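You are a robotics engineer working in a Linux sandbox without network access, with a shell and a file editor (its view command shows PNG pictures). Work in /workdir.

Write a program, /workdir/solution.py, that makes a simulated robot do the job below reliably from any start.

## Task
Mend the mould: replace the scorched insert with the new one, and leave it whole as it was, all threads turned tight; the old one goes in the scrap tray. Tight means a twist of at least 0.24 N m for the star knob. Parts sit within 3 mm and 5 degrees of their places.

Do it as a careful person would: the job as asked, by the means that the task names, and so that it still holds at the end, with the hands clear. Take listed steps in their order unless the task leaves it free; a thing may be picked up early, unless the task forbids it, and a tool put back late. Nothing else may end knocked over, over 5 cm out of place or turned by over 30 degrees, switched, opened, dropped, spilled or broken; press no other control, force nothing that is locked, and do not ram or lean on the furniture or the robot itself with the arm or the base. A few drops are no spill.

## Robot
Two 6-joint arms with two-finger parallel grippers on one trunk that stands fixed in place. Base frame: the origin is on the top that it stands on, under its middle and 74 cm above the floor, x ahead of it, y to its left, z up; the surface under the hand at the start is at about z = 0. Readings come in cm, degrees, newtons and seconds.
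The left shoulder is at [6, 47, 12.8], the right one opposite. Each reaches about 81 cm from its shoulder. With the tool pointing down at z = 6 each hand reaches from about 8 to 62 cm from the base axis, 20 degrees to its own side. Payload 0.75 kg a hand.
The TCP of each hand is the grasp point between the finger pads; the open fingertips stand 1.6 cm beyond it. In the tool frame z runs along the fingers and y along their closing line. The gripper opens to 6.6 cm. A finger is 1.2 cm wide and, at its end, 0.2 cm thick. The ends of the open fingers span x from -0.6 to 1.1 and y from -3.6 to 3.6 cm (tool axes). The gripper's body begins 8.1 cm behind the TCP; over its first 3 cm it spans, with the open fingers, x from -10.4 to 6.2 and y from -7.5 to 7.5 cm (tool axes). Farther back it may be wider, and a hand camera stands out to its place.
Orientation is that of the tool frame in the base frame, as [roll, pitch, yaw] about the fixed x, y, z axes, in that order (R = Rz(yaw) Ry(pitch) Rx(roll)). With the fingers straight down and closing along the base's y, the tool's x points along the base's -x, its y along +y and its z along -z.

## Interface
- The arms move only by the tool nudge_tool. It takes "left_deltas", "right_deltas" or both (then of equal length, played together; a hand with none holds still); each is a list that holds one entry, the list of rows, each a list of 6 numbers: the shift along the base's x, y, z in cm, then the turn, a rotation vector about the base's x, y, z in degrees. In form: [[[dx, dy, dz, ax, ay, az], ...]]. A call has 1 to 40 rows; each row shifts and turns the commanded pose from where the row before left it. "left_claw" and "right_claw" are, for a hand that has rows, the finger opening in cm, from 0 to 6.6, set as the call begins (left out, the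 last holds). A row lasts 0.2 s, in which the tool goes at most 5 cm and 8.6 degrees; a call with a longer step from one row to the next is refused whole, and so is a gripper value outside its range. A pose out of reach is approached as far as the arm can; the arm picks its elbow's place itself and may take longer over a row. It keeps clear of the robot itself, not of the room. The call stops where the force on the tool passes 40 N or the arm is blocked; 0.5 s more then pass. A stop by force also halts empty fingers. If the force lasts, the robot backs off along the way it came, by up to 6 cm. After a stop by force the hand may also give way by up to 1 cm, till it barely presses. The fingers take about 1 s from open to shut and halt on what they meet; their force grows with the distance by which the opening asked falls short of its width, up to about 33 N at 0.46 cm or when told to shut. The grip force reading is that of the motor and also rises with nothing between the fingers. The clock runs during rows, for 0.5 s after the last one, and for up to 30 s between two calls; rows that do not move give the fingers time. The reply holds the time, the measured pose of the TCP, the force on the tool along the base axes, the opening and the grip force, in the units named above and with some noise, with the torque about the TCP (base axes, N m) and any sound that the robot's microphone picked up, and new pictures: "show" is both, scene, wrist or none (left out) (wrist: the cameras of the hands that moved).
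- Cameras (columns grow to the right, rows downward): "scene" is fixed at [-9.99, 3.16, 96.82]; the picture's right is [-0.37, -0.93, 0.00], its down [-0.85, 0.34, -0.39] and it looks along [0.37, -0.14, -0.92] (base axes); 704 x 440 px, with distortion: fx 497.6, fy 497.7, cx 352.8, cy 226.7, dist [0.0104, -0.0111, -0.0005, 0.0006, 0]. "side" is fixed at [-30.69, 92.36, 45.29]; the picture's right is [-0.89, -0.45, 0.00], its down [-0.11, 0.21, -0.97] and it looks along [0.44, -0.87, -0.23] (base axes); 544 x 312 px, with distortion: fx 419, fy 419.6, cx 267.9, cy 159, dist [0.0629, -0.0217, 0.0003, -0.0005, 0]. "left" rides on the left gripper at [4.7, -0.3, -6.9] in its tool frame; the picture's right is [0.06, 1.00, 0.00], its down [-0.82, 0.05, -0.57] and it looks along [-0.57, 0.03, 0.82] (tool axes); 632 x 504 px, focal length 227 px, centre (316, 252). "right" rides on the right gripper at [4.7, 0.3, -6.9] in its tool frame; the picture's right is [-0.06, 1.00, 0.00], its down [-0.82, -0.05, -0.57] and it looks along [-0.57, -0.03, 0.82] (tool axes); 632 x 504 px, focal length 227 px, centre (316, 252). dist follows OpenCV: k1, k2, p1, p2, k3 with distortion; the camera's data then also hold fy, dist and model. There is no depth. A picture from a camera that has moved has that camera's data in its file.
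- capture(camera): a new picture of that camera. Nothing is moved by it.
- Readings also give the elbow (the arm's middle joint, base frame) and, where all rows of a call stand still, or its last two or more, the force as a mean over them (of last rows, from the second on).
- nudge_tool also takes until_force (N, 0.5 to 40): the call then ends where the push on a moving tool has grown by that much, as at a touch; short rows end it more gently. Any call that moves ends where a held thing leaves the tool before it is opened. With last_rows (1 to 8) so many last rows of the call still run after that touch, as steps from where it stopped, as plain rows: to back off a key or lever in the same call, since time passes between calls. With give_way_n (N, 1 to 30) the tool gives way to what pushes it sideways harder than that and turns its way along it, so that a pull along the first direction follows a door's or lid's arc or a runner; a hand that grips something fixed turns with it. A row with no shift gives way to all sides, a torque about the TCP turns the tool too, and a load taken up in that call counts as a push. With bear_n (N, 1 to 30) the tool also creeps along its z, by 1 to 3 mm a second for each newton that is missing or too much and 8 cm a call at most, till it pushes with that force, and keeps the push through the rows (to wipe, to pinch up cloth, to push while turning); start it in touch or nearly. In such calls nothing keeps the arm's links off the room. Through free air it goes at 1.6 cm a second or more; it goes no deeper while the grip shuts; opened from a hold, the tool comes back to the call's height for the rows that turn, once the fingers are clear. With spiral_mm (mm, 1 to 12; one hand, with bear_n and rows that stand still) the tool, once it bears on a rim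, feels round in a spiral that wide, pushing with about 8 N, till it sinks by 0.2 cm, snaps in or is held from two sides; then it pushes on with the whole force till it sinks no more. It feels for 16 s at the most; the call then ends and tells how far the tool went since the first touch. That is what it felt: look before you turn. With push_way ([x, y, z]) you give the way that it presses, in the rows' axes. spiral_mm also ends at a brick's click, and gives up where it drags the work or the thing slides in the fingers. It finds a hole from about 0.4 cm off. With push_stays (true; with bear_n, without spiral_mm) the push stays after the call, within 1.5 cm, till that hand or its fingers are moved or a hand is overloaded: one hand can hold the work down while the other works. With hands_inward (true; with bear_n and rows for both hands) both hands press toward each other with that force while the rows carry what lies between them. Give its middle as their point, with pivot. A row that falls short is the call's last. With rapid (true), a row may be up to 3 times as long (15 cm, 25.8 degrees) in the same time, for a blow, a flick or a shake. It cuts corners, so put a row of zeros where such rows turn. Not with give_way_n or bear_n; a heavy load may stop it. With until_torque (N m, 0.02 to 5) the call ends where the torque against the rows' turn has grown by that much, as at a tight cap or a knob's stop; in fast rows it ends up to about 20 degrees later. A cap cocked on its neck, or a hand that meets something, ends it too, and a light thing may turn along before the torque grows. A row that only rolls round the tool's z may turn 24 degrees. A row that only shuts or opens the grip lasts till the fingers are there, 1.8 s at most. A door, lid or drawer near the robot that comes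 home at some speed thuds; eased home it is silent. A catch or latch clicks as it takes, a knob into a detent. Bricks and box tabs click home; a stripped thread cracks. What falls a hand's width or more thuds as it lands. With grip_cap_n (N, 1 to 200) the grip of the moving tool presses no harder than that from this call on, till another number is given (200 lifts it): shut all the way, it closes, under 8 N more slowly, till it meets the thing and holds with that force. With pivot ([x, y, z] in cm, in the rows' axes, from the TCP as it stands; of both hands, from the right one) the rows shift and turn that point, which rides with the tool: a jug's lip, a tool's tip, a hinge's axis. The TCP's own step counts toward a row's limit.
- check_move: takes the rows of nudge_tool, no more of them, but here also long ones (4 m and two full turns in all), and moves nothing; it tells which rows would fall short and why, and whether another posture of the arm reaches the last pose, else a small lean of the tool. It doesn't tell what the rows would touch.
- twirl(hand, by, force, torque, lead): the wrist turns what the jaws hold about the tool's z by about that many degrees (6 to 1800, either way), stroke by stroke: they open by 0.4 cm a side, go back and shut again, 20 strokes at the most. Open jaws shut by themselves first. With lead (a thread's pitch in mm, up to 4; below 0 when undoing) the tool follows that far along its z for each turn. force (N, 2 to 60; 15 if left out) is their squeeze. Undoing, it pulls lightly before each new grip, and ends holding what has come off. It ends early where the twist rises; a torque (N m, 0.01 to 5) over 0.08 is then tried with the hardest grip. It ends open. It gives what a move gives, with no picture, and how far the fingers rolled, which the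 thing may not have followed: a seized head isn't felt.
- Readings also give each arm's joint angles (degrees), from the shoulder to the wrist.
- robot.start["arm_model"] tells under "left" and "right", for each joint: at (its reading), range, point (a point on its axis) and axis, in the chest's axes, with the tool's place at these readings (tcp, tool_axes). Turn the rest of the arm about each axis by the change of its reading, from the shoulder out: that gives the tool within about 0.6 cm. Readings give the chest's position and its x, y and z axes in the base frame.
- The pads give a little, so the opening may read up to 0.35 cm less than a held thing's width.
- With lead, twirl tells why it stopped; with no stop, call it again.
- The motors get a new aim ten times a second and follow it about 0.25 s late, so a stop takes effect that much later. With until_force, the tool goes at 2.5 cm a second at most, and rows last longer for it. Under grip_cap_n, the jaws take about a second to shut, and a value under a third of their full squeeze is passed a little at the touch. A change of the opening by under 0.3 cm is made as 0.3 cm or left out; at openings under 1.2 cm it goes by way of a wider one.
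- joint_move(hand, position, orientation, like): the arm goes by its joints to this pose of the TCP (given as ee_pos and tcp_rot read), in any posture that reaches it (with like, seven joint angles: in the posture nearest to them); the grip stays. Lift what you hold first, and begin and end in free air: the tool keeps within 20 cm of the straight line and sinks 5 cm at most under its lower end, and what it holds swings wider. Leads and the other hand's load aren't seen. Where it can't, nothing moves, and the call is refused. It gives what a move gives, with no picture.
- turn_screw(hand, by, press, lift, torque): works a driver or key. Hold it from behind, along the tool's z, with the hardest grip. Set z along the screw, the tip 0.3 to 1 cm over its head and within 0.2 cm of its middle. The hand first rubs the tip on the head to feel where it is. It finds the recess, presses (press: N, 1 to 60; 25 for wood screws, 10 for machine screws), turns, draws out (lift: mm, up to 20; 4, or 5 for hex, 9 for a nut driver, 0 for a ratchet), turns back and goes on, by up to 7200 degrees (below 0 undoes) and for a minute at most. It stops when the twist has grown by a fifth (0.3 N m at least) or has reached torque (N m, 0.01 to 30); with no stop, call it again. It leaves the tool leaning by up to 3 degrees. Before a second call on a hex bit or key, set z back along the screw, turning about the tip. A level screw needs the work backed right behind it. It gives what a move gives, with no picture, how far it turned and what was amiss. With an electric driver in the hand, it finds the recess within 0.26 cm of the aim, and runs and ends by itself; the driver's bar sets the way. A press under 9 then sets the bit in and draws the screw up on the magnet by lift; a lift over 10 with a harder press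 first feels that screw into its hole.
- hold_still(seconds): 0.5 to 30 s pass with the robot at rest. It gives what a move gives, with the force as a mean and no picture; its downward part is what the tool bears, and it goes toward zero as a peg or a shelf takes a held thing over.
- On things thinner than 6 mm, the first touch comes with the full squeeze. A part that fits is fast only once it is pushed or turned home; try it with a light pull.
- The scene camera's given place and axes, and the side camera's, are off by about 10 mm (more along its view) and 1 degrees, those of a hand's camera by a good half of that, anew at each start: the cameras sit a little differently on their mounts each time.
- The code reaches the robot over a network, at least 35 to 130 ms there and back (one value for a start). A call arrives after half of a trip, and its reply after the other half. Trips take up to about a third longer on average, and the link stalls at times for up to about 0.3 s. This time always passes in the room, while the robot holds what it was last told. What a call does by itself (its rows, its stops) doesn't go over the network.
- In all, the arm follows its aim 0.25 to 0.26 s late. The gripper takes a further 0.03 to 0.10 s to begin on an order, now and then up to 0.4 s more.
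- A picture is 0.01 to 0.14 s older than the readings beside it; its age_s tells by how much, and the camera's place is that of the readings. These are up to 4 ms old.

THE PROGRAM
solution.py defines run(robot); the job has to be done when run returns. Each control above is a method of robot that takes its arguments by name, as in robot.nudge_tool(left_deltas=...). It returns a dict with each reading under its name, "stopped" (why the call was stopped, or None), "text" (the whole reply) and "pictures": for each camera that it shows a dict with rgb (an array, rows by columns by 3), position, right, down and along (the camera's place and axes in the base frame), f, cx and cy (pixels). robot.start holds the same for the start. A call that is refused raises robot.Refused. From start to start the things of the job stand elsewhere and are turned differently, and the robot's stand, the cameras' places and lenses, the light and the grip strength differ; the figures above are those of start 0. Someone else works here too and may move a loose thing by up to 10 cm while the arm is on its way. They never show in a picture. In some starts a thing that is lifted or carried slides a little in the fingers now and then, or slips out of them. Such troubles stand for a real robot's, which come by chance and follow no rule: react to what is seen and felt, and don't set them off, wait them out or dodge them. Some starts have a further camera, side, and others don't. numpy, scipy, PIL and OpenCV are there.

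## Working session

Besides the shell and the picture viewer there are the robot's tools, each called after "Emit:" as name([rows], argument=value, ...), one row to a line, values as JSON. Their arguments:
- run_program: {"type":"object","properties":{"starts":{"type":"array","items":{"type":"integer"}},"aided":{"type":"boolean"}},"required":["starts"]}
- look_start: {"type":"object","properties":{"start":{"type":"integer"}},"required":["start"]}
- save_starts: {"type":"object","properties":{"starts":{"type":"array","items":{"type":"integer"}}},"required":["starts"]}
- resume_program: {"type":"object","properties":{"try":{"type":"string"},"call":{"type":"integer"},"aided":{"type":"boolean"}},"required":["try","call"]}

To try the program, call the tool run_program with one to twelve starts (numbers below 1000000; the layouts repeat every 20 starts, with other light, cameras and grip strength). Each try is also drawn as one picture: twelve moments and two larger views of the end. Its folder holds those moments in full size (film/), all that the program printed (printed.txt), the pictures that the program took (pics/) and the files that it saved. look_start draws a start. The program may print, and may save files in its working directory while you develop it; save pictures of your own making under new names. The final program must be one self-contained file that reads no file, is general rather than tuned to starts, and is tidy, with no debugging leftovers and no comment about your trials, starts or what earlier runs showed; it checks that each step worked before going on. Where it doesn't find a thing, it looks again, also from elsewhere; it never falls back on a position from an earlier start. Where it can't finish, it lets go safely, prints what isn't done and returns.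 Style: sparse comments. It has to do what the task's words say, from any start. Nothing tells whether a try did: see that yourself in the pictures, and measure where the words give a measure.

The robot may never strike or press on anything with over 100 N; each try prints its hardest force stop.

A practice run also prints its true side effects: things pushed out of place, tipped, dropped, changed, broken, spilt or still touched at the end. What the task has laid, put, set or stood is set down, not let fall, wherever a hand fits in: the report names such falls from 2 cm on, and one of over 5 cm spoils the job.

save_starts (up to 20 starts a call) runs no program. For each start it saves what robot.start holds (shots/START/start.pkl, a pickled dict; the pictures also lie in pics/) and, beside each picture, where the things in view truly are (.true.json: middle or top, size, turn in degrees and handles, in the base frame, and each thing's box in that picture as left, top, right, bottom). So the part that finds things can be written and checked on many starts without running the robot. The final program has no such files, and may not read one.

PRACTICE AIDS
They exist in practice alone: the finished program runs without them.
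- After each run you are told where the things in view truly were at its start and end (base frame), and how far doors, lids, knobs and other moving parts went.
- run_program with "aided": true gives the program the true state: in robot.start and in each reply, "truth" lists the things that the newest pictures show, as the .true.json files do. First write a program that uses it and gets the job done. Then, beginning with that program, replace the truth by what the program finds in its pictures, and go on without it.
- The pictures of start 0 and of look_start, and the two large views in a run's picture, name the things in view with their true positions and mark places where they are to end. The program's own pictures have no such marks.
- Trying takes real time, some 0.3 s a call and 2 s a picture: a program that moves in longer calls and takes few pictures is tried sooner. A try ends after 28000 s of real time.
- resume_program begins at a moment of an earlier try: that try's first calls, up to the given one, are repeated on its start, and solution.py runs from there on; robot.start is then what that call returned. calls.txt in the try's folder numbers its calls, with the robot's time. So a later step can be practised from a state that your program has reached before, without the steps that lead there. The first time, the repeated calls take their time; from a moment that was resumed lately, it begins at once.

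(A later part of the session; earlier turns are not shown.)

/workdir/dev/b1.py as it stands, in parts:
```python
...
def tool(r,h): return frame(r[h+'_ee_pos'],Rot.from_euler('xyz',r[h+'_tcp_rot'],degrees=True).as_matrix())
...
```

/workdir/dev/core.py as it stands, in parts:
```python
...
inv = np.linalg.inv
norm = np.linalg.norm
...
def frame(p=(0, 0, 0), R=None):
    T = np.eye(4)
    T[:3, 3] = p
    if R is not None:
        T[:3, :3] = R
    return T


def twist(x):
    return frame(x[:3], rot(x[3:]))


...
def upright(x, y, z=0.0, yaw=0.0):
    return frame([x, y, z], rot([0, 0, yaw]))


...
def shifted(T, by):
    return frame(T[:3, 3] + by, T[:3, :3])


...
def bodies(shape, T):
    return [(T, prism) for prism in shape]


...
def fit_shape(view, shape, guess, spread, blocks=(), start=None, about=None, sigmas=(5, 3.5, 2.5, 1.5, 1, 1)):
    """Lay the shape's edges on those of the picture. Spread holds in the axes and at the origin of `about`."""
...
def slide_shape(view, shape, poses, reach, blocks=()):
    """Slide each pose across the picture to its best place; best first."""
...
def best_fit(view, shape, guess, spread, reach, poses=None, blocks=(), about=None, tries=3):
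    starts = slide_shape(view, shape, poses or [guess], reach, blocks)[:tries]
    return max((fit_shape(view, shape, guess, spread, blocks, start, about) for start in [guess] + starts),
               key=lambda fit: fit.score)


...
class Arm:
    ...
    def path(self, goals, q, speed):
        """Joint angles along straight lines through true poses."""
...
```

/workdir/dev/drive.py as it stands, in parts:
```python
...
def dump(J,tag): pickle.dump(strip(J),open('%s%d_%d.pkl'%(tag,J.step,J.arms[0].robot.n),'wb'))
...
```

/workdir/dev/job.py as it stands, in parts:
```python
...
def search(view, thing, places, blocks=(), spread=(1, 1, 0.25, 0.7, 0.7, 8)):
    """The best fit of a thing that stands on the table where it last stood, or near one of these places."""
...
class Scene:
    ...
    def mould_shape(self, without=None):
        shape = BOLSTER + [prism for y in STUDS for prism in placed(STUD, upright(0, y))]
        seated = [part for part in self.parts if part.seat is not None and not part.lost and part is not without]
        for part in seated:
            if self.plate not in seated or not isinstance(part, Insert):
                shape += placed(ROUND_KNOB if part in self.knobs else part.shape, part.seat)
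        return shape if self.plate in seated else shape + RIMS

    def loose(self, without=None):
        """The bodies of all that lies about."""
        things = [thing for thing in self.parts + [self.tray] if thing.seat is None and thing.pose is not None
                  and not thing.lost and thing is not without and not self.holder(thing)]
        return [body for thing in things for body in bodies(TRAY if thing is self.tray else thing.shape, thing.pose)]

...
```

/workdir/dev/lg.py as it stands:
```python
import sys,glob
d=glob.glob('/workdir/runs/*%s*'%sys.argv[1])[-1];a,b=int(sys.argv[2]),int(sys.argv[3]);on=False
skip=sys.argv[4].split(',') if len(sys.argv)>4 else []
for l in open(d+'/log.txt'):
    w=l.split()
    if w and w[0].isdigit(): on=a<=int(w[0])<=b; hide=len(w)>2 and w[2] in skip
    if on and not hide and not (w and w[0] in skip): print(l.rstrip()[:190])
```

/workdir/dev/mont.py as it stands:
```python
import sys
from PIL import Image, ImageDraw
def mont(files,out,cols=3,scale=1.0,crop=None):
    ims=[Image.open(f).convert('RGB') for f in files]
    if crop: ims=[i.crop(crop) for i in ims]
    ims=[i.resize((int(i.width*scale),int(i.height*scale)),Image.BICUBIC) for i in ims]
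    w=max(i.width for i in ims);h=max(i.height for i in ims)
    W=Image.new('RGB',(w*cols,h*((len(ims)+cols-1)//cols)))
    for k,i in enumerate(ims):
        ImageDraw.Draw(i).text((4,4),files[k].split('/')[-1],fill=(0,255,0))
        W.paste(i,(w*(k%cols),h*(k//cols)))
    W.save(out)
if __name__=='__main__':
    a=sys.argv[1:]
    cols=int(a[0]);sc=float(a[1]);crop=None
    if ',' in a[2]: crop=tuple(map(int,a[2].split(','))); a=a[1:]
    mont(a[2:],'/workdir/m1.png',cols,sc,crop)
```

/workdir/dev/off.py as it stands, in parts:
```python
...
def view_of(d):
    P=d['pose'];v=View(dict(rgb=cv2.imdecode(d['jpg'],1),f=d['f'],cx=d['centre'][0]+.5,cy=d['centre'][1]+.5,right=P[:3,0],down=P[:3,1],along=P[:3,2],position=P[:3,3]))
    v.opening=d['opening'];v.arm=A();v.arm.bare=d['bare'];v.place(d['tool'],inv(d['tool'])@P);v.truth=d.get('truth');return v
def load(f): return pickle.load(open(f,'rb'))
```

```bash
cd /workdir; python3 dev/rep.py 030 | cut -c1-150
```

```text
== 030_start120  630  1004 DONE 1140.96
  34    90 --- belief mould [21.04 -0.86] -> [25.36 -6.36] 0
  37    99 locate left [ 1.46 -1.88  1.86 -7.03 -6.25  1.96] change [ 1.55 -2.09  1.81 -6.73 -7.33  0.53] 0.15 447
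  37    99 trouble the mould is not where it was
  43   110 find mould 0.51 434
 385   669 trouble the star knob has slid in the fingers
 408   703 inspect right star knob [ 0.02 -0.    2.34] [ -0.33   0.12 -60.01] 0.48 93
== 030_start121  803  1208 DONE 1370.90
 103   203 --- belief mould [21.19 -5.44] -> [18.87 -8.06] 8
 107   213 locate right [-0.88 -1.69  0.05 -7.27  5.28  1.72] change [-1.01 -1.17 -0.19 -6.75  0.47  5.75] 0.34 423
 109   216 locate right [ 0.38  0.58  0.35 -6.89  5.3  -4.67] change [-0.02 -0.4   0.3   0.1  -0.36 -0.46] 0.32 376
 112   219 locate right [ 0.45 -0.32  0.13 -0.25  4.93 -3.28] change [ 0.07 -0.9  -0.21  6.64 -0.37  1.4 ] 0.50 362
 256   436 lower new insert 2.63 1.40
 385   629 stopped stopped in row 4 (right hand): the held thing left the tool; the commanded pose is now the measured one
 385   629 trouble the star knob slipped out of the fingers
 392   638 patches star knob [ 12.   -22.     1.1   22.   -13.5    6.35  21.   -30.5    1.1   29.5  -31.     3.9 ] [1.38 0.44 0.37 0.69]
 398   653 examine star knob [ 12.  -22.    1.1] [ 12.87 -21.21   0.99  60.41  -4.53 -80.55] 55.17 0.51 334
 421   698 lower star knob -0.74 0
 434   728 examine star knob [ 12.48 -23.53   0.91] [ 13.07 -22.     0.29   0.33   0.69  60.86] 0.73 0.61 288
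 451   761 locate right [ 0.15 -0.94  0.55 -1.35  4.83 -4.84] change [-0.09 -0.1   0.23  0.17  0.25 -0.11] 0.33 370
 453   764 locate right [ 0.35 -1.08  0.57 -1.07  4.2  -4.28] change [ 0.2  -0.13  0.03  0.28 -0.63  0.56] 0.33 379
 457   768 unsettled right 3 [-0.05 -0.07 -0.06 -0.14  0.13 -0.2 ] 7.37
 460   771 lower star knob 6.66 6.10
 465   784 unsettled right 0 [ 0.1  -0.28 -1.49 -1.39 -0.05  0.19] 7.35
 467   785 locate right [ 0.35 -1.05  0.6  -1.19  4.21 -4.2 ] change [ 0.1  -0.11  0.03 -0.16 -0.06 -0.08] 0.33 368
 471   790 lower star knob 6.68 6.10
 479   805 unsettled right 0 [-0.03 -0.14 -1.13 -1.13 -0.21  0.56] 8.10
 481   807 locate right [ 0.31 -1.05  0.58 -1.05  4.23 -4.24] change [ 0.06 -0.11 -0.01  0.06  0.06 -0.08] 0.33 360
 486   812 unsettled right 4 [ 0.04 -0.07 -0.07 -0.18 -0.05 -0.31] 7.52
 489   815 lower star knob 6.64 6.10
 494   823 trouble a star knob does not catch on its thread
 500   830 lower star knob 0.62 0
 521   861 locate right [ 0.15 -0.53  0.2  -0.44  4.57 -4.2 ] change [-0.16  0.52  0.13  0.61  0.34  0.04] 0.47 372
== 030_start122  690  1039 DONE 1190.01
 208   377 --- belief mould [26.35  3.78] -> [34.36  7.89] 0
 212   386 locate left [ 0.33  0.21  0.21 -3.72  2.    2.24] change [ 0.23  0.25 -0.01 -2.77 -0.63  5.27] 0.07 543
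 212   386 trouble the mould is not where it was
 219   396 find mould 0.45 610
 279   484 inspect left new insert [-0.28  0.    2.06] [ -0.35 -11.59  -0.02] 0.42 132
 282   488 inspect left new insert [-0.25  0.    1.99] [ -0.61 -11.66   0.21] 0.47 138
 302   512 inspect left new insert [0.03 0.   2.87] [ 0.09  0.   -0.63] 0.51 132
 364   594 lower top plate 5.01 3.80
== 030_start123  635   986 DONE 1141.75
 188   356 inspect left top plate [ 0.27 -0.07  3.21] [ 1.9   7.15 -0.04] 0.55 281
 238   423 --- no place
 266   463 lower new insert 2.53 1.40
 282   480 lower new insert 2.50 1.40
 284   500 spiral 1.24
== 030_start124  645  1004 DONE 1179.56
 228   406 inspect right scorched insert [0.1  0.   3.15] [-0.08  3.28  0.11] 0.60 133
 260   452 inspect right new insert [0.2 0.  3.3] [  -3.42   -0.12 -179.87] 0.62 133
 281   476 --- belief mould [16.04  4.29] -> [19.48 11.51] -15
 297   501 locate left [ 0.1  -0.44 -0.23  0.71 -5.78 -2.83] change [ 0.04 -0.01  0.   -0.   -0.05  0.09] 0.06 79
 297   501 trouble the mould is not where it was
 302   509 find mould 0.29 90
 304   518 find mould 0.08 258
 306   528 find mould 0.38 627
 331   569 inspect left top plate [ 0.1  -0.01  3.58] [ 0.12 -0.36 -0.  ] 0.46 279
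 331   569 locate left [-0.22 -0.41 -0.29  0.56 -5.51 -6.07] change [-0.28  0.02 -0.09 -0.15  0.22 -3.15] 0.63 76
 349   590 lower top plate 4.85 3.80
== 030_start125  634   963 DONE 1083.49
 328   527 --- belief mould [31.03 -5.72] -> [22.03 -5.44] 20
 347   555 locate left [-0.62 -0.03 -0.22 -1.05 -0.71 -0.05] change [-0.37  0.23 -0.28  0.37  0.71  0.25] 0.02 128
 347   555 trouble the mould is not where it was
 350   560 find mould 0.52 62
 371   588 inspect left star knob [0.06 0.02 2.43] [-0.12  0.04  0.83] 0.53 73
== 030_start126  629   958 DONE 1106.63
 210   378 unsettled right 0 [-0.03  0.02 -0.29  0.16 -0.08  0.33] 6.99
 405   658 locate right [ 0.3  -0.46  0.13 -0.63  3.64  0.02] change [-0.05 -0.14  0.02  0.13 -0.14 -0.45] 0.33 388
 407   660 locate right [ 0.32 -0.46  0.14 -0.66  3.56 -0.05] change [ 0.01 -0.    0.01 -0.03 -0.08 -0.08] 0.33 386
 446   731 --- belief mould [26.04  4.68] -> [29.03  4.8 ] 0
 450   737 locate right [ 0.76 -0.58 -0.49  0.81  6.27  1.05] change [ 0.42 -0.16 -0.59  1.49  3.5   1.05] 0.08 406
 450   737 trouble the mould is not where it was
 456   748 find mould 0.51 410
== 030_start127  632   954 DONE 1100.39
 210   372 --- belief tray [ 16.99 -26.78] -> [ 14.21 -18.22] 20
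 232   401 sight right scrap tray [ 14.04 -26.61  -0.02  -0.01   0.   178.26] 0.06 65
 232   401 trouble the scrap tray is not where it was
 249   425 find scrap tray 0.60 85
 354   559 lower top plate 4.97 3.80
== 030_start128  616   974 DONE 1119.07
 185   347 unsettled right 4 [ 0.03 -0.05 -0.21 -0.09 -0.03  0.27] 8.82
 212   382 --- belief tray [ 35.47 -27.09] -> [ 30.7  -34.72] -25
 284   489 lower new insert 2.43 1.40
 301   508 lower new insert 2.54 1.40
 303   513 stopped stopped in row 2 (right hand): it sank and bears again, or is held from two sides; the commanded pose is now the measured one
 303   513 spiral 1.32
 423   709 locate right [ 0.14 -0.14 -0.19 -0.72 -0.45  0.99] change [-0.02 -0.03  0.06  0.02  0.27  0.14] 0.32 426
 427   713 locate right [ 0.13 -0.15 -0.22 -0.7  -0.51  1.05] change [-0.01 -0.01 -0.03  0.02 -0.05  0.06] 0.32 423
== 030_start129  578   876 DONE 1024.06
 230   400 --- belief new [ 10.82 -10.76] -> [11.69 -1.8 ] 30
== 030_start130  554   893 DONE 1023.87
 264   455 --- belief plate [37.97  5.07] -> [38.27 -3.92] -20
== 030_start131 drive.Abort: gave up
 257   466 lower new insert 2.54 1.40
 290   510 trouble forced
 315   543 trouble forced
 339   575 trouble forced
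 366   610 trouble forced
 392   643 trouble forced
 416   675 trouble forced
 441   709 inspect left top plate [ 0.03 -0.    3.08] [ 0.22 -0.04  0.05] 0.59 281
 441   709 trouble forced
```

```bash
cd /workdir; python3 dev/lg.py 030_start121 380 530 sight | cut -c1-170
```

```text
 381   624 settled right 1 [-0.05 -0.03  0.02 -0.19  0.11  0.34]
 384   627 inspect right star knob [0.15 0.01 2.24] [0.13 0.8  0.79] 0.55 79
      true-fit [ 0.35 -0.21 -0.04] true [13.9, -21.1, 2.5] yaw 42.00 tilt 0 fit tilt 0.85 mould [21.  -5.9] -0.00
 384   627 travel right [ 14.11 -20.63   3.63] [ 21.19 -12.74   9.84] yaw 107.61 z 9.51 0 [ 9.51  9.99 10.51 10.99]
 385   629 stopped stopped in row 4 (right hand): the held thing left the tool; the commanded pose is now the measured one
 385   629 trouble the star knob slipped out of the fingers
 388   633 travel right [ 13.97 -20.83  12.31] [  9.93 -26.66  19.  ] yaw -0.00 z 12.31 0 [12.31 12.81 13.31 13.81]
 390   635 glimpse right [ 0.21 -0.82  0.21 -1.53  5.17 -3.04] change [ 0.07 -0.28  0.17 -0.72  0.46  1.04] 0.51 277
 390   635 travel right [ 10.01 -27.06  19.25] [  9.93 -18.66  19.  ] yaw -0.00 z 19.00 0 [19.  19.5 20.  20.5]
 392   638 glimpse right [ 0.26 -0.98  0.33 -1.79  5.13 -3.2 ] change [ 0.05 -0.16  0.12 -0.25 -0.04 -0.16] 0.57 334
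 392   638 patches star knob [ 12.   -22.     1.1   22.   -13.5    6.35  21.   -30.5    1.1   29.5  -31.     3.9 ] [1.38 0.44 0.37 0.69]
 392   638 travel right [  9.98 -18.78  19.3 ] [  9.82 -19.94   8.7 ] yaw -43.45 z 8.70 0 [ 8.7  9.2  9.7 10.2]
 394   642 glimpse right [ 0.49 -1.03  0.26 -1.45  4.97 -4.27] change [ 0.23 -0.05 -0.07  0.34 -0.16 -1.07] 0.63 127
 394   642 travel right [  9.75 -19.84   8.76] [ 11.3  -24.92   8.7 ] yaw 76.55 z 8.70 0 [ 8.7  9.2  9.7 10.2]
 396   647 glimpse right [ 0.3  -0.91  0.31 -1.69  4.53 -4.76] change [ 0.04  0.07 -0.02  0.1  -0.6  -1.56] 0.51 604
 396   647 travel right [ 11.32 -24.82   8.66] [ 14.88 -21.15   8.7 ] yaw -163.45 z 8.66 0 [ 8.66  9.16  9.66 10.16]
 398   653 glimpse right [ 0.3  -0.67  0.15 -0.87  4.46 -4.67] change [ 0.    0.23 -0.16  0.82 -0.06  0.09] 0.61 112
 398   653 examine star knob [ 12.  -22.    1.1] [ 12.87 -21.21   0.99  60.41  -4.53 -80.55] 55.17 0.51 334
      true-fit [ 0.2   0.12 -0.25] true [11.9, -21.9, 1.4] yaw 78.00 tilt 59 fit tilt 55.17 mould [21.  -5.9] -0.00
 398   653 grasp right star knob [ 12.02 -22.12   2.74] -143.88 7.96 3.10 7.78 0.64
 399   671 travel right [ 14.97 -20.98   8.88] [ 12.59 -22.91   9.67] yaw -143.88 z 8.88 0 [ 8.88  9.38  9.88 10.38]
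 401   674 settled right 0 [-0.01 -0.18  0.03  0.   -0.92 -0.52]
 403   676 settled right 0 [-0.08  0.2   0.36  0.18  0.14 -0.22]
 407   681 settled right 1 [-0.02 -0.06  0.11  0.02 -0.22  0.32]
 410   683 inspect right star knob [1.19 0.02 1.66] [ -84.35   -0.03 -158.79] 0.36 71
      true-fit [ 0.11  0.22 -0.41] true [11.9, -22.0, 2.9] yaw 78.00 tilt 59 fit tilt 57.54 mould [21.  -5.9] -0.00
 410   683 put right star knob [ 12.73 -23.5    0.15  -0.1   -8.96  -0.17] 8.96
 410   683 travel right [ 12.11 -22.27   4.32] [ 13.14 -23.48   3.66] yaw 180.00 z 4.31 0 [4.31 5.96 5.31 5.83]
 412   688 inspect right star knob [1.18 0.03 1.71] [ -85.7    -0.13 -158.07] 0.52 86
      true-fit [0.38 1.52 0.73] true [12.3, -22.3, 3.3] yaw 31.00 tilt 11 fit tilt 10.02 mould [21.  -5.9] -0.00
 413   689 settled right 1 [ 0.02  0.04  0.04  0.22  0.09 -0.25]
 414   690   feel right -1 [ 0.02 -0.02  0.01  0.01  0.    0.1 ] z 2.63 res -0.58 F [0.81 1.25 2.56]
 415   692   feel right -1 [ 0.07 -0.03  0.    0.01  0.    0.1 ] z 2.42 res -0.62 F [0.92 1.33 2.52]
 416   693   feel right -1 [ 0.05 -0.03  0.01  0.07  0.   -0.07] z 2.23 res -0.44 F [1.71 1.49 2.77]
 417   694   feel right -1 [ 0.05 -0.04 -0.02  0.01  0.1   0.1 ] z 2.00 res -0.40 F [0.89 1.46 2.73]
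 418   695   feel right -1 [ 0.05 -0.06 -0.04 -0.08  0.1  -0.03] z 1.78 res -0.56 F [0.24 0.49 2.44]
 419   696   feel right -1 [ 0.11  0.    0.02  0.08 -0.1   0.03] z 1.64 res -0.43 F [1.05 1.95 2.73]
 420   697   feel right -1 [ 0.09 -0.02  0.05  0.14  0.   -0.05] z 1.47 res 2.40 F [ 0.34 -0.04  5.36]
 421   698   feel right -1 [ 0.06  0.02  0.24  0.21  0.1  -0.12] z 1.46 res 6.39 F [2.39 0.02 9.47]
 421   698 lower star knob -0.74 0
 427   705 travel right [ 17.14 -23.17  12.3 ] [ 10.37 -21.4    8.51] yaw -45.39 z 8.51 0 [ 8.51  9.01  9.51 10.01]
 430   716 glimpse right [ 0.33 -0.96  0.27 -1.47  4.56 -4.52] change [ 0.03 -0.05 -0.04  0.21  0.04  0.24] 0.48 198
 430   716 travel right [ 10.21 -21.32   8.8 ] [ 11.68 -26.43   8.51] yaw 74.61 z 8.51 0 [ 8.51  9.01  9.51 10.01]
 432   722 glimpse right [ 0.24 -0.84  0.31 -1.52  4.58 -4.73] change [-0.06  0.07  0.    0.16  0.05  0.03] 0.50 626
 432   722 travel right [ 11.51 -26.55   8.56] [ 15.38 -22.78   8.51] yaw -165.39 z 8.51 0 [ 8.51  9.01  9.51 10.01]
 434   728 glimpse right [ 0.3  -0.63  0.18 -0.8   4.33 -4.65] change [ 0.06  0.21 -0.13  0.73 -0.25  0.07] 0.57 113
 434   728 examine star knob [ 12.48 -23.53   0.91] [ 13.07 -22.     0.29   0.33   0.69  60.86] 0.73 0.61 288
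      true-fit [ 0.18  0.12 -0.24] true [12.8, -22.1, 1.2] yaw 29.00 tilt 0 fit tilt 0.73 mould [21.  -5.9] -0.00
 434   728 grasp right star knob [ 13.16 -22.     2.64] 0.86 0.73 3.10 -1 -3.45
 435   736 travel right [ 15.37 -22.52   8.73] [ 13.25 -21.99   9.64] yaw 0.86 z 8.73 0 [ 8.73  9.23  9.73 10.23]
 437   743 settled right 0 [ 0.11 -0.07  0.09  0.09 -0.46 -0.1 ]
 439   745 settled right 0 [-0.13 -0.06 -0.03 -0.29  0.17  0.47]
 445   752 settled right 3 [ 0.04 -0.    0.04  0.12  0.13 -0.26]
 448   755 inspect right star knob [0.04 0.01 2.34] [-0.14  0.64 -0.21] 0.53 81
      true-fit [ 0.25  0.07 -0.35] true [12.6, -22.1, 2.4] yaw 30.00 tilt 1 fit tilt 1.52 mould [21.  -5.9] -0.00
 448   755 travel right [ 12.86 -21.96   3.94] [ 21.22 -12.84   9.94] yaw 107.61 z 9.61 0 [ 9.61 10.09 10.64 11.09]
 451   761 inspect right star knob [0.04 0.01 2.35] [-0.12  0.87 -0.  ] 0.53 81
      true-fit [-0.02  0.35 -0.25] true [21.0, -12.9, 8.3] yaw 136.00 tilt 1 fit tilt 0.44 mould [21.  -5.9] -0.00
 451   761 locate right [ 0.15 -0.94  0.55 -1.35  4.83 -4.84] change [-0.09 -0.1   0.23  0.17  0.25 -0.11] 0.33 370
 452   763 settled right 1 [-0.03 -0.02 -0.07 -0.05  0.06  0.11]
 453   764 inspect right star knob [0.04 0.01 2.36] [-0.22  1.04 -0.17] 0.51 80
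      true-fit [ 0.07  0.48 -0.51] true [21.1, -12.8, 7.3] yaw 137.00 tilt 1 fit tilt 0.14 mould [21.  -5.9] -0.00
 453   764 locate right [ 0.35 -1.08  0.57 -1.07  4.2  -4.28] change [ 0.2  -0.13  0.03  0.28 -0.63  0.56] 0.33 379
 457   768 unsettled right 3 [-0.05 -0.07 -0.06 -0.14  0.13 -0.2 ] 7.37
 459   771   feel right -1 [0.   0.   0.12 0.   0.   0.  ] z 9.02 res 5.72 F [-0.07  0.3   8.39]
 460   771 inspect right star knob [0.07 0.02 2.35] [-0.25  1.48 -0.04] 0.52 81
      true-fit [-0.17  0.67 -0.52] true [20.9, -12.6, 7.3] yaw 136.00 tilt 1 fit tilt 0.24 mould [21.  -5.9] -0.00
 460   771 lower star knob 6.66 6.10
 461   774 started right 3.07 -0.04 [4.  1.  8.7] 6.65
 462   775   feel right 1 [-0.2   0.16  0.3   0.47  0.15 -0.14] z 9.54 res 1.20 F [ 0.07 -0.52 -5.08]
 462   775 travel right [ 21.45 -12.64   9.54] [ 21.22 -12.85   9.95] yaw 107.60 z 9.69 0 [ 9.69 10.19 10.69 11.19]
 464   782 inspect right star knob [0.04 0.02 2.35] [-0.25  0.84  0.26] 0.56 81
      true-fit [-0.21  0.63 -0.55] true [20.8, -12.5, 8.7] yaw 136.00 tilt 3 fit tilt 1.35 mould [21.  -5.9] -0.00
 464   782 locate right [ 0.24 -0.94  0.56 -1.03  4.27 -4.12] change [-0.1   0.14 -0.01  0.03  0.07  0.16] 0.35 374
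 465   784 unsettled right 0 [ 0.1  -0.28 -1.49 -1.39 -0.05  0.19] 7.35
 467   785 inspect right star knob [0.05 0.02 2.34] [-0.28  1.03  0.33] 0.49 80
      true-fit [-0.03  0.54 -0.51] true [20.9, -12.8, 7.3] yaw 135.00 tilt 1 fit tilt 0.06 mould [21.  -5.9] -0.00
 467   785 locate right [ 0.35 -1.05  0.6  -1.19  4.21 -4.2 ] change [ 0.1  -0.11  0.03 -0.16 -0.06 -0.08] 0.33 368
 469   788 settled right 2 [-0.03  0.03 -0.11 -0.14  0.01 -0.34]
 470   789   feel right -1 [-0.03  0.03  0.11  0.08 -0.07 -0.61] z 9.04 res 7.90 F [ 1.4   0.32 10.81]
 471   790 inspect right star knob [0.05 0.02 2.35] [-0.32  1.42  0.68] 0.50 77
      true-fit [-0.1   0.58 -0.54] true [20.9, -12.7, 7.3] yaw 135.00 tilt 1 fit tilt 0.23 mould [21.  -5.9] -0.00
 471   790 lower star knob 6.68 6.10
 472   792 started right 3.05 0.00 [ 4.   2.5 10. ] 6.65
 473   794   feel right 1 [-0.19  0.05 -0.17  0.03  0.12 -0.4 ] z 9.08 res 0.68 F [ 1.43  0.5  -3.96]
 474   795   feel right 1 [-0.24  0.08 -0.18 -0.    0.32 -0.  ] z 9.27 res 1.15 F [-0.13 -0.34 -5.  ]
 475   796   feel right 1 [-0.22  0.1  -0.2  -0.    0.32 -0.  ] z 9.45 res 1.71 F [-0.05 -0.75 -5.71]
 476   797   feel right 1 [-0.24  0.08 -0.12  0.03  0.22 -0.  ] z 9.73 res 0.95 F [-0.24 -0.83 -5.02]
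 476   797 travel right [ 21.19 -12.67   9.73] [ 21.22 -12.86   9.95] yaw 107.60 z 9.73 0 [ 9.73 10.23 10.73 11.23]
 478   804 inspect right star knob [0.02 0.02 2.34] [-0.25  0.32  1.18] 0.53 73
      true-fit [-0.22  0.65 -0.58] true [20.9, -12.6, 8.3] yaw 134.00 tilt 3 fit tilt 1.08 mould [21.  -5.9] -0.00
 478   804 locate right [ 0.25 -0.94  0.59 -1.11  4.18 -4.16] change [-0.1   0.11 -0.    0.08 -0.03  0.04] 0.35 371
 479   805 unsettled right 0 [-0.03 -0.14 -1.13 -1.13 -0.21  0.56] 8.10
 481   807 inspect right star knob [0.03 0.02 2.34] [-0.24  0.85  1.56] 0.51 72
      true-fit [-0.04  0.5  -0.51] true [20.8, -12.7, 7.3] yaw 134.00 tilt 1 fit tilt 0.57 mould [21.  -5.9] -0.00
 481   807 locate right [ 0.31 -1.05  0.58 -1.05  4.23 -4.24] change [ 0.06 -0.11 -0.01  0.06  0.06 -0.08] 0.33 360
 486   812 unsettled right 4 [ 0.04 -0.07 -0.07 -0.18 -0.05 -0.31] 7.52
 488   815   feel right -1 [0.   0.   0.12 0.   0.   0.  ] z 8.99 res 7.57 F [-0.87 -2.39  9.07]
 489   815 inspect right star knob [0.05 0.02 2.34] [-0.21  1.55  2.  ] 0.50 70
      true-fit [-0.05  0.6  -0.5 ] true [20.9, -12.7, 7.3] yaw 135.00 tilt 0 fit tilt 0.65 mould [21.  -5.9] -0.00
 489   815 lower star knob 6.64 6.10
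 490   818 started right 3.02 -0.03 [ 1.5  2.4 13.4] 6.56
 491   819   feel right 1 [-0.23  0.05 -0.09  0.06  0.12 -0.11] z 9.05 res 1.18 F [ 0.34 -0.16 -4.89]
 492   820   feel right 1 [-0.25  0.04 -0.08  0.09  0.03 -0.11] z 9.26 res 1.41 F [ 0.27 -0.54 -5.29]
 493   822   feel right 1 [-0.26  0.03 -0.2   0.06  0.12 -0.11] z 9.34 res 1.35 F [ 0.03 -1.38 -5.6 ]
 494   823   feel right 1 [-0.23  0.06 -0.16 -0.01 -0.   -0.1 ] z 9.58 res 0.84 F [-0.2  -1.03 -4.99]
 494   823 trouble a star knob does not catch on its thread
 495   824 put right star knob [ 21.5 -20.5   0.   -0.   -0.  -92. ] 0.00
 495   824 travel right [ 21.35 -12.85  10.9 ] [ 21.49 -20.48   3.84] yaw -90.00 z 9.62 0 [ 9.62 10.12 10.62 11.12]
 497   827 inspect right star knob [-0.    0.01  2.27] [-0.07 -1.42  3.03] 0.47 70
      true-fit [ 0.09  0.64 -0.57] true [21.2, -20.3, 2.0] yaw -66.00 tilt 4 fit tilt 3.14 mould [21.  -5.9] -0.00
 498   828 settled right 1 [-0.03 -0.03 -0.04 -0.06  0.25  0.13]
 499   830   feel right -1 [-0.03 -0.04  0.1   0.1   0.1  -0.  ] z 2.91 res 5.09 F [0.35 1.2  8.55]
 500   830 inspect right star knob [-0.03  0.01  2.28] [ 0.05 -2.23  3.16] 0.49 70
      true-fit [ 0.23  0.66 -0.58] true [21.3, -20.3, 1.2] yaw -65.00 tilt 1 fit tilt 0.65 mould [21.  -5.9] -0.00
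 500   830 lower star knob 0.62 0
 504   834 grasp right star knob [ 21.7  -20.61   2.35] 26.62 0.00 3.10 -1 -3.48
 505   839 travel right [ 21.49 -20.67   5.75] [ 21.7  -20.61   9.35] yaw 26.62 z 5.75 0 [5.75 6.25 6.75 7.25]
 507   843 settled right 0 [ 0.33 -0.28 -0.13 -0.18  0.01 -0.91]
 509   846 settled right 0 [-0.04  0.05  0.05 -0.2  -0.02  0.46]
 515   852 settled right 3 [ 0.03  0.06  0.04  0.24 -0.11  0.13]
 518   855 inspect right star knob [ 0.   -0.    2.25] [  0.12  -0.04 119.61] 0.52 94
      true-fit [ 0.07  0.7  -0.07] true [21.2, -20.3, 2.6] yaw -66.00 tilt 0 fit tilt 0.73 mould [21.  -5.9] -0.00
 518   855 travel right [ 21.56 -20.54   3.77] [ 21.21 -12.86   9.85] yaw 107.61 z 9.52 0 [ 9.52 10.   10.52 11.  ]
 521   861 inspect right star knob [-0.01 -0.01  2.32] [  0.29   0.04 111.59] 0.55 87
      true-fit [-0.18  0.58 -0.02] true [20.8, -12.8, 8.4] yaw 25.00 tilt 0 fit tilt 0.43 mould [21.  -5.9] -0.00
 521   861 locate right [ 0.15 -0.53  0.2  -0.44  4.57 -4.2 ] change [-0.16  0.52  0.13  0.61  0.34  0.04] 0.47 372
 522   862 settled right 1 [-0.08  0.04 -0.04  0.04 -0.05 -0.01]
 523   863 inspect right star knob [-0.01 -0.01  2.32] [  0.32   0.04 111.4 ] 0.53 88
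      true-fit [ 0.02  0.06 -0.16] true [21.1, -13.3, 7.6] yaw 16.00 tilt 0 fit tilt 0.07 mould [21.  -5.9] -0.00
 523   863 locate right [ 0.19 -0.51  0.14 -0.34  4.69 -4.32] change [ 0.04  0.02 -0.06  0.1   0.12 -0.12] 0.43 410
 529   870 settled right 6 [-0.02 -0.03 -0.1  -0.09  0.15 -0.07]
 530   871   feel right -1 [-0.01  0.02  0.04  0.08  0.12 -0.01] z 8.94 res -0.39 F [-0.48 -0.57  1.64]
```

```bash
cd /workdir; python3 dev/mont.py 2 0.7 runs/030_start121/v/0453_locate.jpg runs/030_start121/v/0523_locate.jpg runs/030_start121/v/0107_locate.jpg runs/030_start128/v/0427_locate.jpg; cat dev/off.py; cat dev/dbg.py
```

```text
import sys;sys.path.insert(0,'/workdir/dev')
import core,job,pickle,glob,dbg,drive,time
from job import *
class A: pass
def view_of(d):
    P=d['pose'];v=View(dict(rgb=cv2.imdecode(d['jpg'],1),f=d['f'],cx=d['centre'][0]+.5,cy=d['centre'][1]+.5,right=P[:3,0],down=P[:3,1],along=P[:3,2],position=P[:3,3]))
    v.opening=d['opening'];v.arm=A();v.arm.bare=d['bare'];v.place(d['tool'],inv(d['tool'])@P);v.truth=d.get('truth');return v
def load(f): return pickle.load(open(f,'rb'))
import numpy as np,cv2,pickle,os
from PIL import Image
np.set_printoptions(precision=2,suppress=True,linewidth=200)
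def logger(fn='log.txt'):
    f=open(fn,'a')
    def note(*a):
        print(*[('%.2f'%x if isinstance(x,(float,np.floating)) else x) for x in a],file=f,flush=True)
    return note
def draw(C,view,items,sc=2,blocks=()):
    im=cv2.resize(view.rgb,None,fx=sc,fy=sc,interpolation=cv2.INTER_CUBIC)
    for (shape,T),col in zip(items,[(0,255,0),(255,0,255),(0,255,255),(255,255,0),(255,0,0)]*3):
        P,_=C.seen_edges(view,shape,T,blocks)
        for u in view.project(C.apply(T,P)): cv2.circle(im,tuple(map(int,np.round(((u+.5)*sc-.5)*16))),14,col,-1,cv2.LINE_AA,4)
    return im
def save(im,fn): Image.fromarray(im).save(fn)
def grid(ims,cols):
    ims=list(ims)+[np.zeros_like(ims[0])]*(-len(ims)%cols)
    return np.vstack([np.hstack(ims[k:k+cols]) for k in range(0,len(ims),cols)])
```

View /workdir/m1.png

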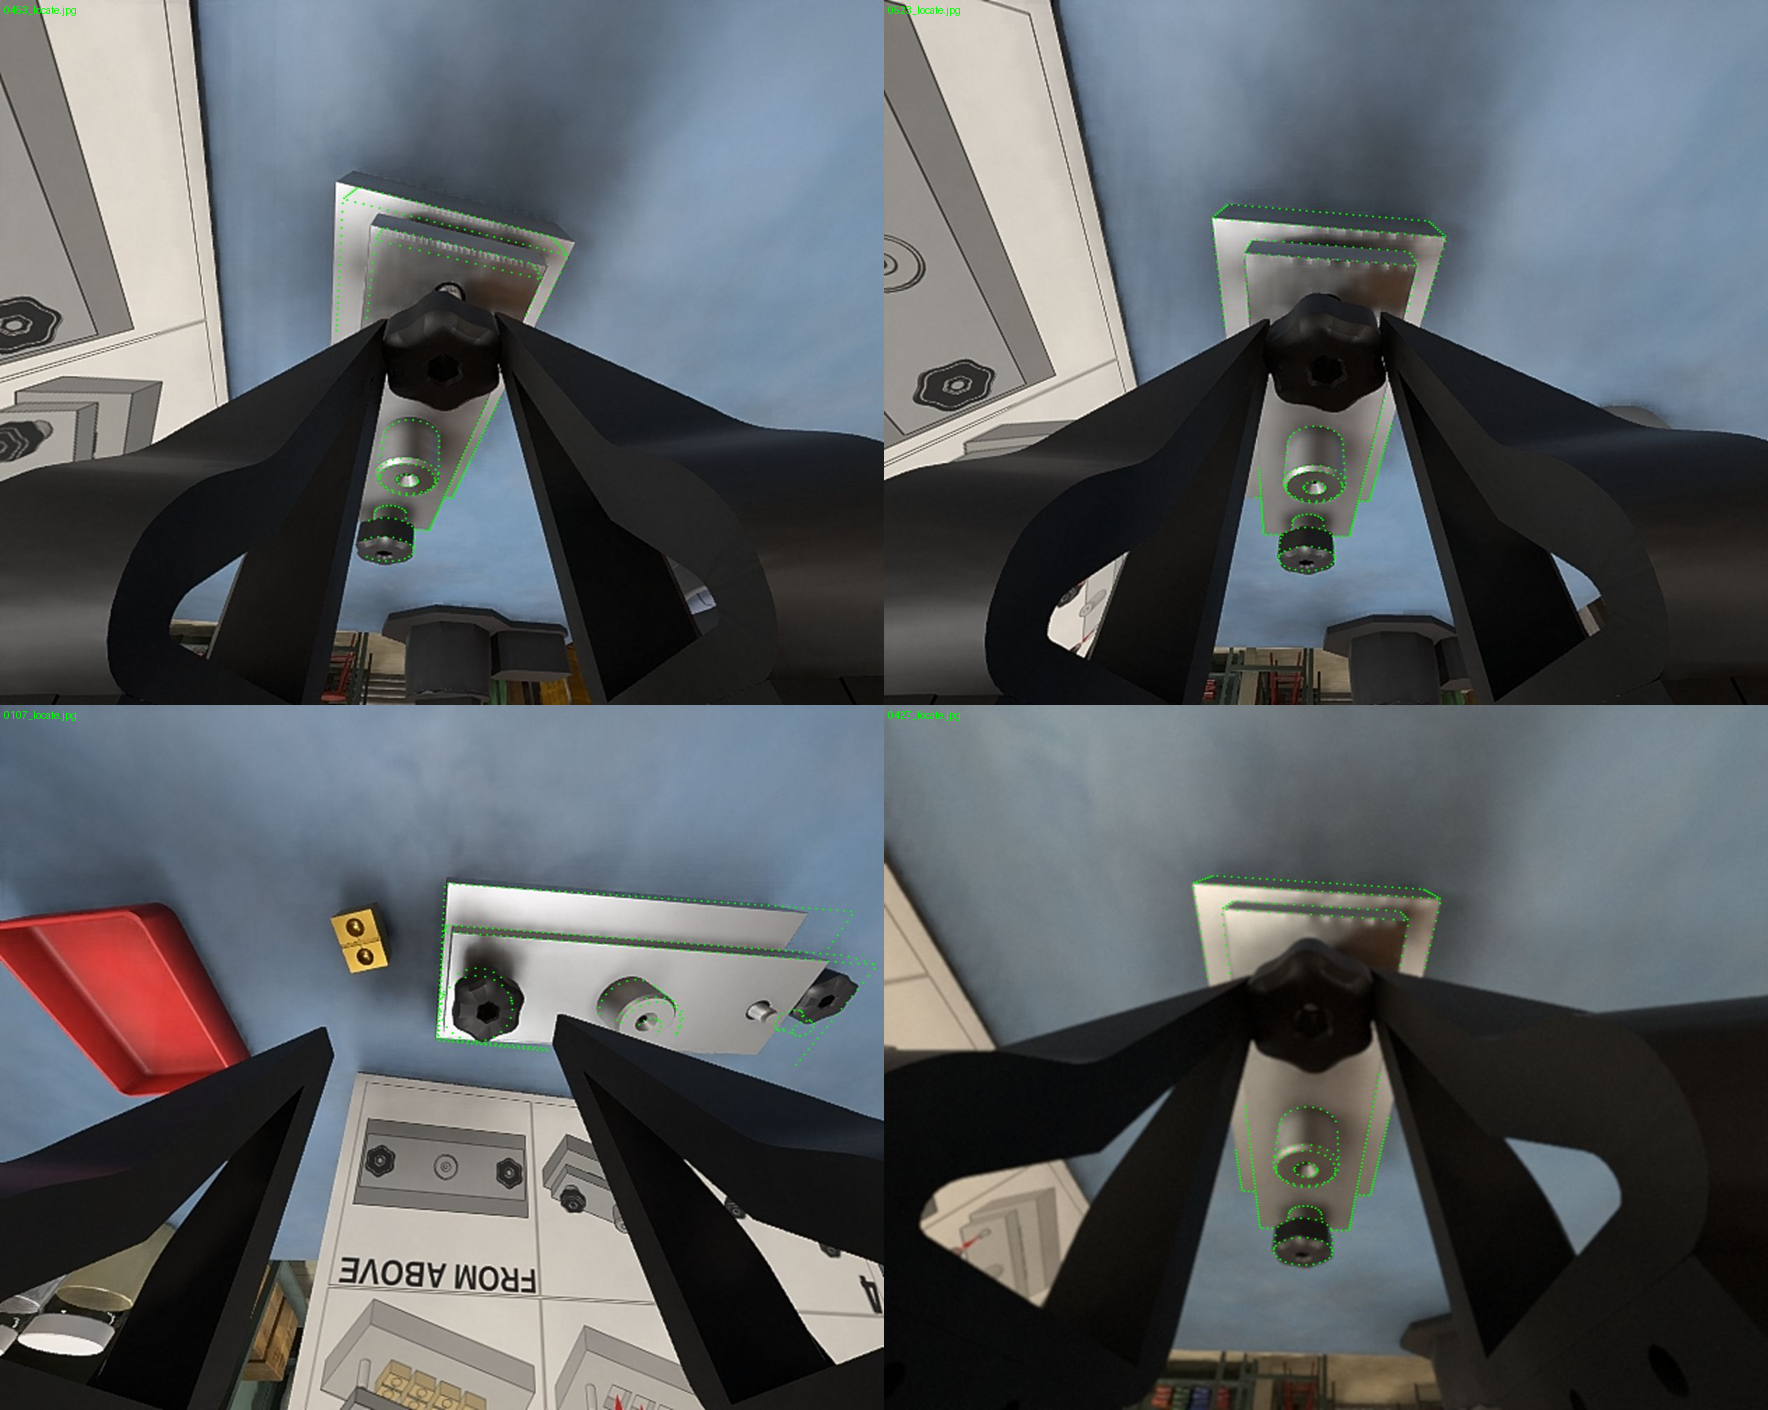

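```bash
cd /workdir; cat > dev/t10.py <<'E'
"""collect locate cases with their shape"""
from off import *
import re,os
out=[]
for d in sorted(glob.glob('/workdir/runs/029*')+glob.glob('/workdir/runs/030*')):
    cks={int(re.search(r'_(\d+)\.pkl',f).group(1)):f for f in glob.glob(d+'/ck*.pkl')}
    fs=sorted(glob.glob(d+'/v/*_locate.pkl'));rng=np.random.default_rng(len(out))
    keep=[f for f in fs if int(os.path.basename(f)[:4])>34 and (rng.random()<.16 or '121' in d and os.path.basename(f)[:4] in('0451','0453','0467','0521','0107','0109'))]
    for f in keep:
        n=int(os.path.basename(f)[:4]);J=load(cks[max(k for k in cks if k<n)]);D=load(f);v=view_of(D);T=D['fits'][0];step=J.step
        held=None
        if D['hold'] is not None: held={6:J.new,7:J.plate,8:J.knobs[0],9:J.knobs[1]}.get(step)
        blocks=J.loose(held)+(bodies(held.shape,v.tool@D['hold']) if held else [])
        if D['hold'] is None and step in (6,7,8,9):
            p={6:J.new,7:J.plate,8:J.knobs[0],9:J.knobs[1]}[step];blocks=J.loose(p)+bodies(p.shape,D['M']@p.home)
        shape=J.mould_shape()
        out.append(dict(f=f,step=step,shape=shape,blocks=blocks,T=T,M=D['M']))
pickle.dump(out,open('/tmp/loc.pkl','wb'));print(len(out))
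E
cat > dev/t11.py <<'E'
from off import *
from multiprocessing import Pool
cases=load('/tmp/loc.pkl')
def old(v,shape,g,blocks,about):
    fit=best_fit(v,shape,g,[0.2]*3+[0.6]*3,12,None,blocks,about,1)
    if fit.match<.3:
        poses=[g@upright(0,0,0,y) for y in range(-9,10,3)]
        fit=max(fit,best_fit(v,shape,g,[1,1,1,4,4,4],58,poses,blocks,about,4),key=lambda f:f.score)
    return fit
def newA(v,shape,g,blocks,about):
    fit=best_fit(v,shape,g,[0.2]*3+[0.6]*3,12,None,blocks,about,1)
    if fit.match<.5:
        fit=max([fit]+[fit_shape(v,shape,g,[0.2]*3+[0.6]*3,blocks,shifted(g,w),about) for w in .6*np.vstack([np.eye(3),-np.eye(3)])],key=lambda f:f.score)
    if fit.match<.3:
        poses=[g@upright(0,0,0,y) for y in range(-9,10,3)]
        fit=max(fit,best_fit(v,shape,g,[1,1,1,4,4,4],58,poses,blocks,about,4),key=lambda f:f.score)
    return fit
def newB(v,shape,g,blocks,about):
    poses=[shifted(g,w)@upright(0,0,0,y) for w in np.mgrid[-1:2,-1:2,-1:2].reshape(3,-1).T*.5 for y in (0,)]
    fit=best_fit(v,shape,g,[0.2]*3+[0.6]*3,12,poses,blocks,about,3)
    if fit.match<.3:
        poses=[g@upright(0,0,0,y) for y in range(-9,10,3)]
        fit=max(fit,best_fit(v,shape,g,[1,1,1,4,4,4],58,poses,blocks,about,4),key=lambda f:f.score)
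    return fit
def newC(v,shape,g,blocks,about):
    fit=old(v,shape,g,blocks,about)
    for _ in range(3):
        if fit.match>.5: break
        poses=[shifted(fit.pose,w) for w in np.mgrid[-1:2,-1:2,-1:2].reshape(3,-1).T*.5]
        f2=max([fit_shape(v,shape,g,[0.2]*3+[0.6]*3,blocks,T,about) for T in slide_shape(v,shape,poses,12,blocks)[:4]],key=lambda f:f.score)
        if f2.score<fit.score+.5: break
        fit=f2
    return fit
algs=[old,newA,newB,newC]
def one(k):
    c=cases[k];v=view_of(load(c['f']));about=frame(v.tool[:3,3]);rng=np.random.default_rng(k);res=[]
    ref=fit_shape(v,c['shape'],c['T'],[.3]*3+[1]*3,c['blocks'],None,about)
    r2=newC(v,c['shape'],ref.pose,c['blocks'],about);moved_=False
    if r2.match>ref.match+.05: ref=fit_shape(v,c['shape'],r2.pose,[.3]*3+[1]*3,c['blocks'],None,about);moved_=True
    for j in range(3):
        g=about@twist(np.r_[rng.normal(0,.35,3),rng.normal(0,.9,3)])@inv(about)@ref.pose;row=[]
        for a in algs:
            t=time.time();f=a(v,c['shape'],g,c['blocks'],about)
            row.append([norm((inv(f.pose)@about)[:3,3]-(inv(ref.pose)@about)[:3,3]),f.match,time.time()-t])
        res.append(row)
    return ref.match,ref.count,moved_,np.array(res)
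if __name__=='__main__':
    cv2.setNumThreads(1)
    R=Pool(2).map(one,range(len(cases)))
    pickle.dump(R,open('/tmp/locres.pkl','wb'))
    E=np.vstack([r[3] for r in R])
    for i,a in enumerate(algs): print(a.__name__,'bad>0.2',(E[:,i,0]>.2).mean().round(3),'>0.35',(E[:,i,0]>.35).mean().round(3),'median',np.median(E[:,i,0]).round(3),'time',E[:,i,2].mean().round(2))
    for c,r in zip(cases,R):
        if r[2] or (r[3][:,1:,0]>.2).any(): print(c['f'][14:],c['step'],round(r[0],2),r[1],r[2],r[3][:,:,0].T.round(1).tolist())
E
cd dev; python3 t10.py; OMP_NUM_THREADS=1 timeout 560 python3 t11.py
```

```text
179
old bad>0.2 0.123 >0.35 0.069 median 0.025 time 0.15
newA bad>0.2 0.108 >0.35 0.063 median 0.025 time 0.28
newB bad>0.2 0.095 >0.35 0.054 median 0.025 time 0.51
newC bad>0.2 0.101 >0.35 0.056 median 0.024 time 0.33
029_start102/v/0456_locate.pkl 9 0.65 234 False [[0.6, 0.0, 0.0], [0.6, 0.0, 0.0], [0.6, 0.0, 0.0], [0.6, 0.0, 0.0]]
029_start103/v/0320_locate.pkl 7 0.73 81 False [[0.7, 0.5, 0.5], [0.7, 0.5, 0.5], [0.7, 0.5, 0.5], [0.7, 0.5, 0.5]]
029_start103/v/0322_locate.pkl 7 0.73 79 False [[0.6, 0.2, 0.9], [0.6, 0.2, 0.9], [0.6, 0.2, 0.9], [0.6, 0.2, 0.9]]
029_start104/v/0344_locate.pkl 8 0.58 132 False [[0.1, 0.4, 0.4], [0.1, 0.4, 0.4], [0.1, 0.4, 0.1], [0.1, 0.4, 0.1]]
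029_start104/v/0392_locate.pkl 8 0.58 268 False [[0.0, 0.3, 0.0], [0.0, 0.4, 0.0], [0.0, 0.3, 0.0], [0.0, 0.3, 0.0]]
029_start105/v/0312_locate.pkl 7 0.65 150 False [[0.5, 0.1, 0.0], [0.5, 0.1, 0.0], [0.5, 0.1, 0.0], [0.5, 0.1, 0.0]]
029_start108/v/0290_locate.pkl 7 0.68 77 False [[0.4, 0.6, 0.1], [0.4, 0.6, 0.5], [0.4, 0.6, 0.5], [0.4, 0.6, 0.1]]
029_start109/v/0288_locate.pkl 7 0.65 79 False [[0.0, 0.4, 0.7], [0.0, 0.4, 0.7], [0.0, 0.4, 0.7], [0.0, 0.4, 0.7]]
029_start109/v/0291_locate.pkl 7 0.65 77 False [[0.4, 0.6, 0.0], [0.4, 0.6, 0.0], [0.4, 0.6, 0.0], [0.4, 0.6, 0.0]]
029_start109/v/0327_locate.pkl 8 0.57 226 False [[0.3, 0.1, 0.1], [0.3, 0.1, 0.1], [0.3, 0.1, 0.1], [0.3, 0.1, 0.1]]
029_start110/v/0630_locate.pkl 10 0.59 332 False [[0.0, 0.2, 0.0], [0.0, 0.2, 0.0], [0.0, 0.2, 0.0], [0.0, 0.2, 0.0]]
029_start111/v/0328_locate.pkl 8 0.61 246 False [[0.3, 0.0, 0.0], [0.3, 0.0, 0.0], [0.3, 0.0, 0.0], [0.3, 0.0, 0.0]]
029_start111/v/0330_locate.pkl 8 0.57 235 False [[0.3, 0.3, 0.2], [0.3, 0.3, 0.2], [0.3, 0.3, 0.2], [0.3, 0.3, 0.2]]
030_start121/v/0107_locate.pkl 2 0.39 425 False [[0.2, 0.2, 0.2], [0.2, 0.2, 0.2], [0.2, 0.2, 0.2], [0.2, 0.2, 0.2]]
030_start121/v/0109_locate.pkl 2 0.33 420 False [[0.1, 0.2, 0.2], [0.2, 0.2, 0.2], [0.1, 0.2, 0.2], [0.1, 0.2, 0.2]]
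030_start121/v/0291_locate.pkl 7 0.68 78 False [[0.5, 0.1, 0.5], [0.5, 0.1, 0.5], [0.5, 0.1, 0.5], [0.5, 0.1, 0.5]]
030_start121/v/0451_locate.pkl 9 0.47 372 True [[0.0, 0.0, 0.0], [0.0, 0.0, 0.0], [0.0, 0.0, 0.0], [0.0, 0.0, 0.0]]
030_start121/v/0453_locate.pkl 9 0.45 377 True [[0.7, 0.0, 0.0], [0.0, 0.0, 0.0], [0.0, 0.0, 0.0], [0.0, 0.0, 0.0]]
030_start121/v/0467_locate.pkl 9 0.45 368 True [[0.8, 0.7, 0.0], [0.1, 0.0, 0.0], [0.0, 0.0, 0.0], [0.0, 0.0, 0.0]]
030_start121/v/0478_locate.pkl 9 0.47 379 True [[0.5, 0.0, 0.0], [0.0, 0.0, 0.0], [0.0, 0.0, 0.0], [0.0, 0.0, 0.0]]
030_start121/v/0791_locate.pkl 10 0.56 270 False [[0.0, 0.3, 0.0], [0.0, 0.3, 0.0], [0.0, 0.3, 0.0], [0.0, 0.3, 0.0]]
030_start122/v/0212_locate.pkl 5 0.07 544 False [[0.4, 1.1, 1.3], [0.4, 1.1, 1.3], [0.4, 1.1, 1.3], [0.4, 1.1, 1.3]]
030_start122/v/0405_locate.pkl 8 0.54 241 False [[0.3, 0.2, 0.1], [0.3, 0.2, 0.1], [0.3, 0.2, 0.1], [0.3, 0.2, 0.1]]
030_start122/v/0409_locate.pkl 8 0.57 243 False [[0.0, 0.3, 0.8], [0.8, 0.3, 0.8], [0.1, 0.3, 0.8], [0.0, 0.3, 0.8]]
030_start123/v/0349_locate.pkl 8 0.54 197 False [[0.2, 0.2, 0.2], [0.2, 0.2, 0.2], [0.2, 0.2, 0.2], [0.2, 0.2, 0.2]]
030_start126/v/0558_locate.pkl 10 0.41 315 False [[0.0, 0.3, 0.2], [0.0, 0.2, 0.2], [0.0, 0.3, 0.2], [0.0, 0.3, 0.2]]
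030_start127/v/0041_locate.pkl 1 0.57 218 False [[0.0, 0.3, 0.0], [0.0, 0.3, 0.0], [0.0, 0.1, 0.0], [0.0, 0.5, 0.0]]
030_start127/v/0059_locate.pkl 1 0.55 230 False [[0.0, 0.3, 0.0], [0.0, 0.3, 0.0], [0.1, 0.1, 0.0], [0.0, 0.3, 0.0]]
030_start127/v/0076_locate.pkl 1 0.52 206 False [[0.5, 0.1, 0.1], [0.5, 0.1, 0.1], [0.1, 0.1, 0.1], [0.1, 0.1, 0.1]]
030_start127/v/0247_locate.pkl 5 0.54 94 False [[0.6, 0.1, 0.2], [0.6, 0.1, 0.2], [0.6, 0.1, 0.2], [0.6, 0.1, 0.2]]
030_start127/v/0372_locate.pkl 7 0.62 117 False [[0.1, 0.3, 0.5], [0.1, 0.3, 0.5], [0.1, 0.3, 0.5], [0.1, 0.3, 0.5]]
030_start127/v/0391_locate.pkl 8 0.64 149 False [[0.4, 0.3, 1.6], [0.4, 0.3, 0.3], [0.4, 0.3, 0.0], [0.4, 0.3, 1.6]]
030_start128/v/0328_locate.pkl 7 0.62 77 False [[0.2, 0.1, 0.3], [0.2, 0.1, 0.3], [0.2, 0.1, 0.3], [0.2, 0.1, 0.3]]
030_start128/v/0368_locate.pkl 8 0.53 281 False [[0.1, 0.0, 0.2], [0.1, 0.0, 0.2], [0.1, 0.0, 0.2], [0.1, 0.0, 0.2]]
030_start128/v/0370_locate.pkl 8 0.51 256 False [[0.1, 0.5, 0.1], [0.1, 0.4, 0.1], [0.1, 0.5, 0.1], [0.1, 0.5, 0.1]]
030_start128/v/0427_locate.pkl 9 0.32 423 False [[0.0, 0.0, 0.4], [0.0, 0.0, 0.4], [0.0, 0.0, 0.4], [0.0, 0.0, 0.4]]
030_start129/v/0284_locate.pkl 7 0.7 78 False [[0.3, 0.1, 0.6], [0.3, 0.1, 0.6], [0.3, 0.1, 0.6], [0.3, 0.1, 0.6]]
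030_start129/v/0326_locate.pkl 8 0.51 231 False [[0.5, 0.4, 0.2], [0.4, 0.4, 0.2], [0.4, 0.4, 0.2], [0.4, 0.4, 0.2]]
030_start131/v/0251_locate.pkl 6 0.6 312 False [[0.0, 0.8, 0.0], [0.0, 0.8, 0.0], [0.0, 0.0, 0.0], [0.0, 0.0, 0.0]]
```

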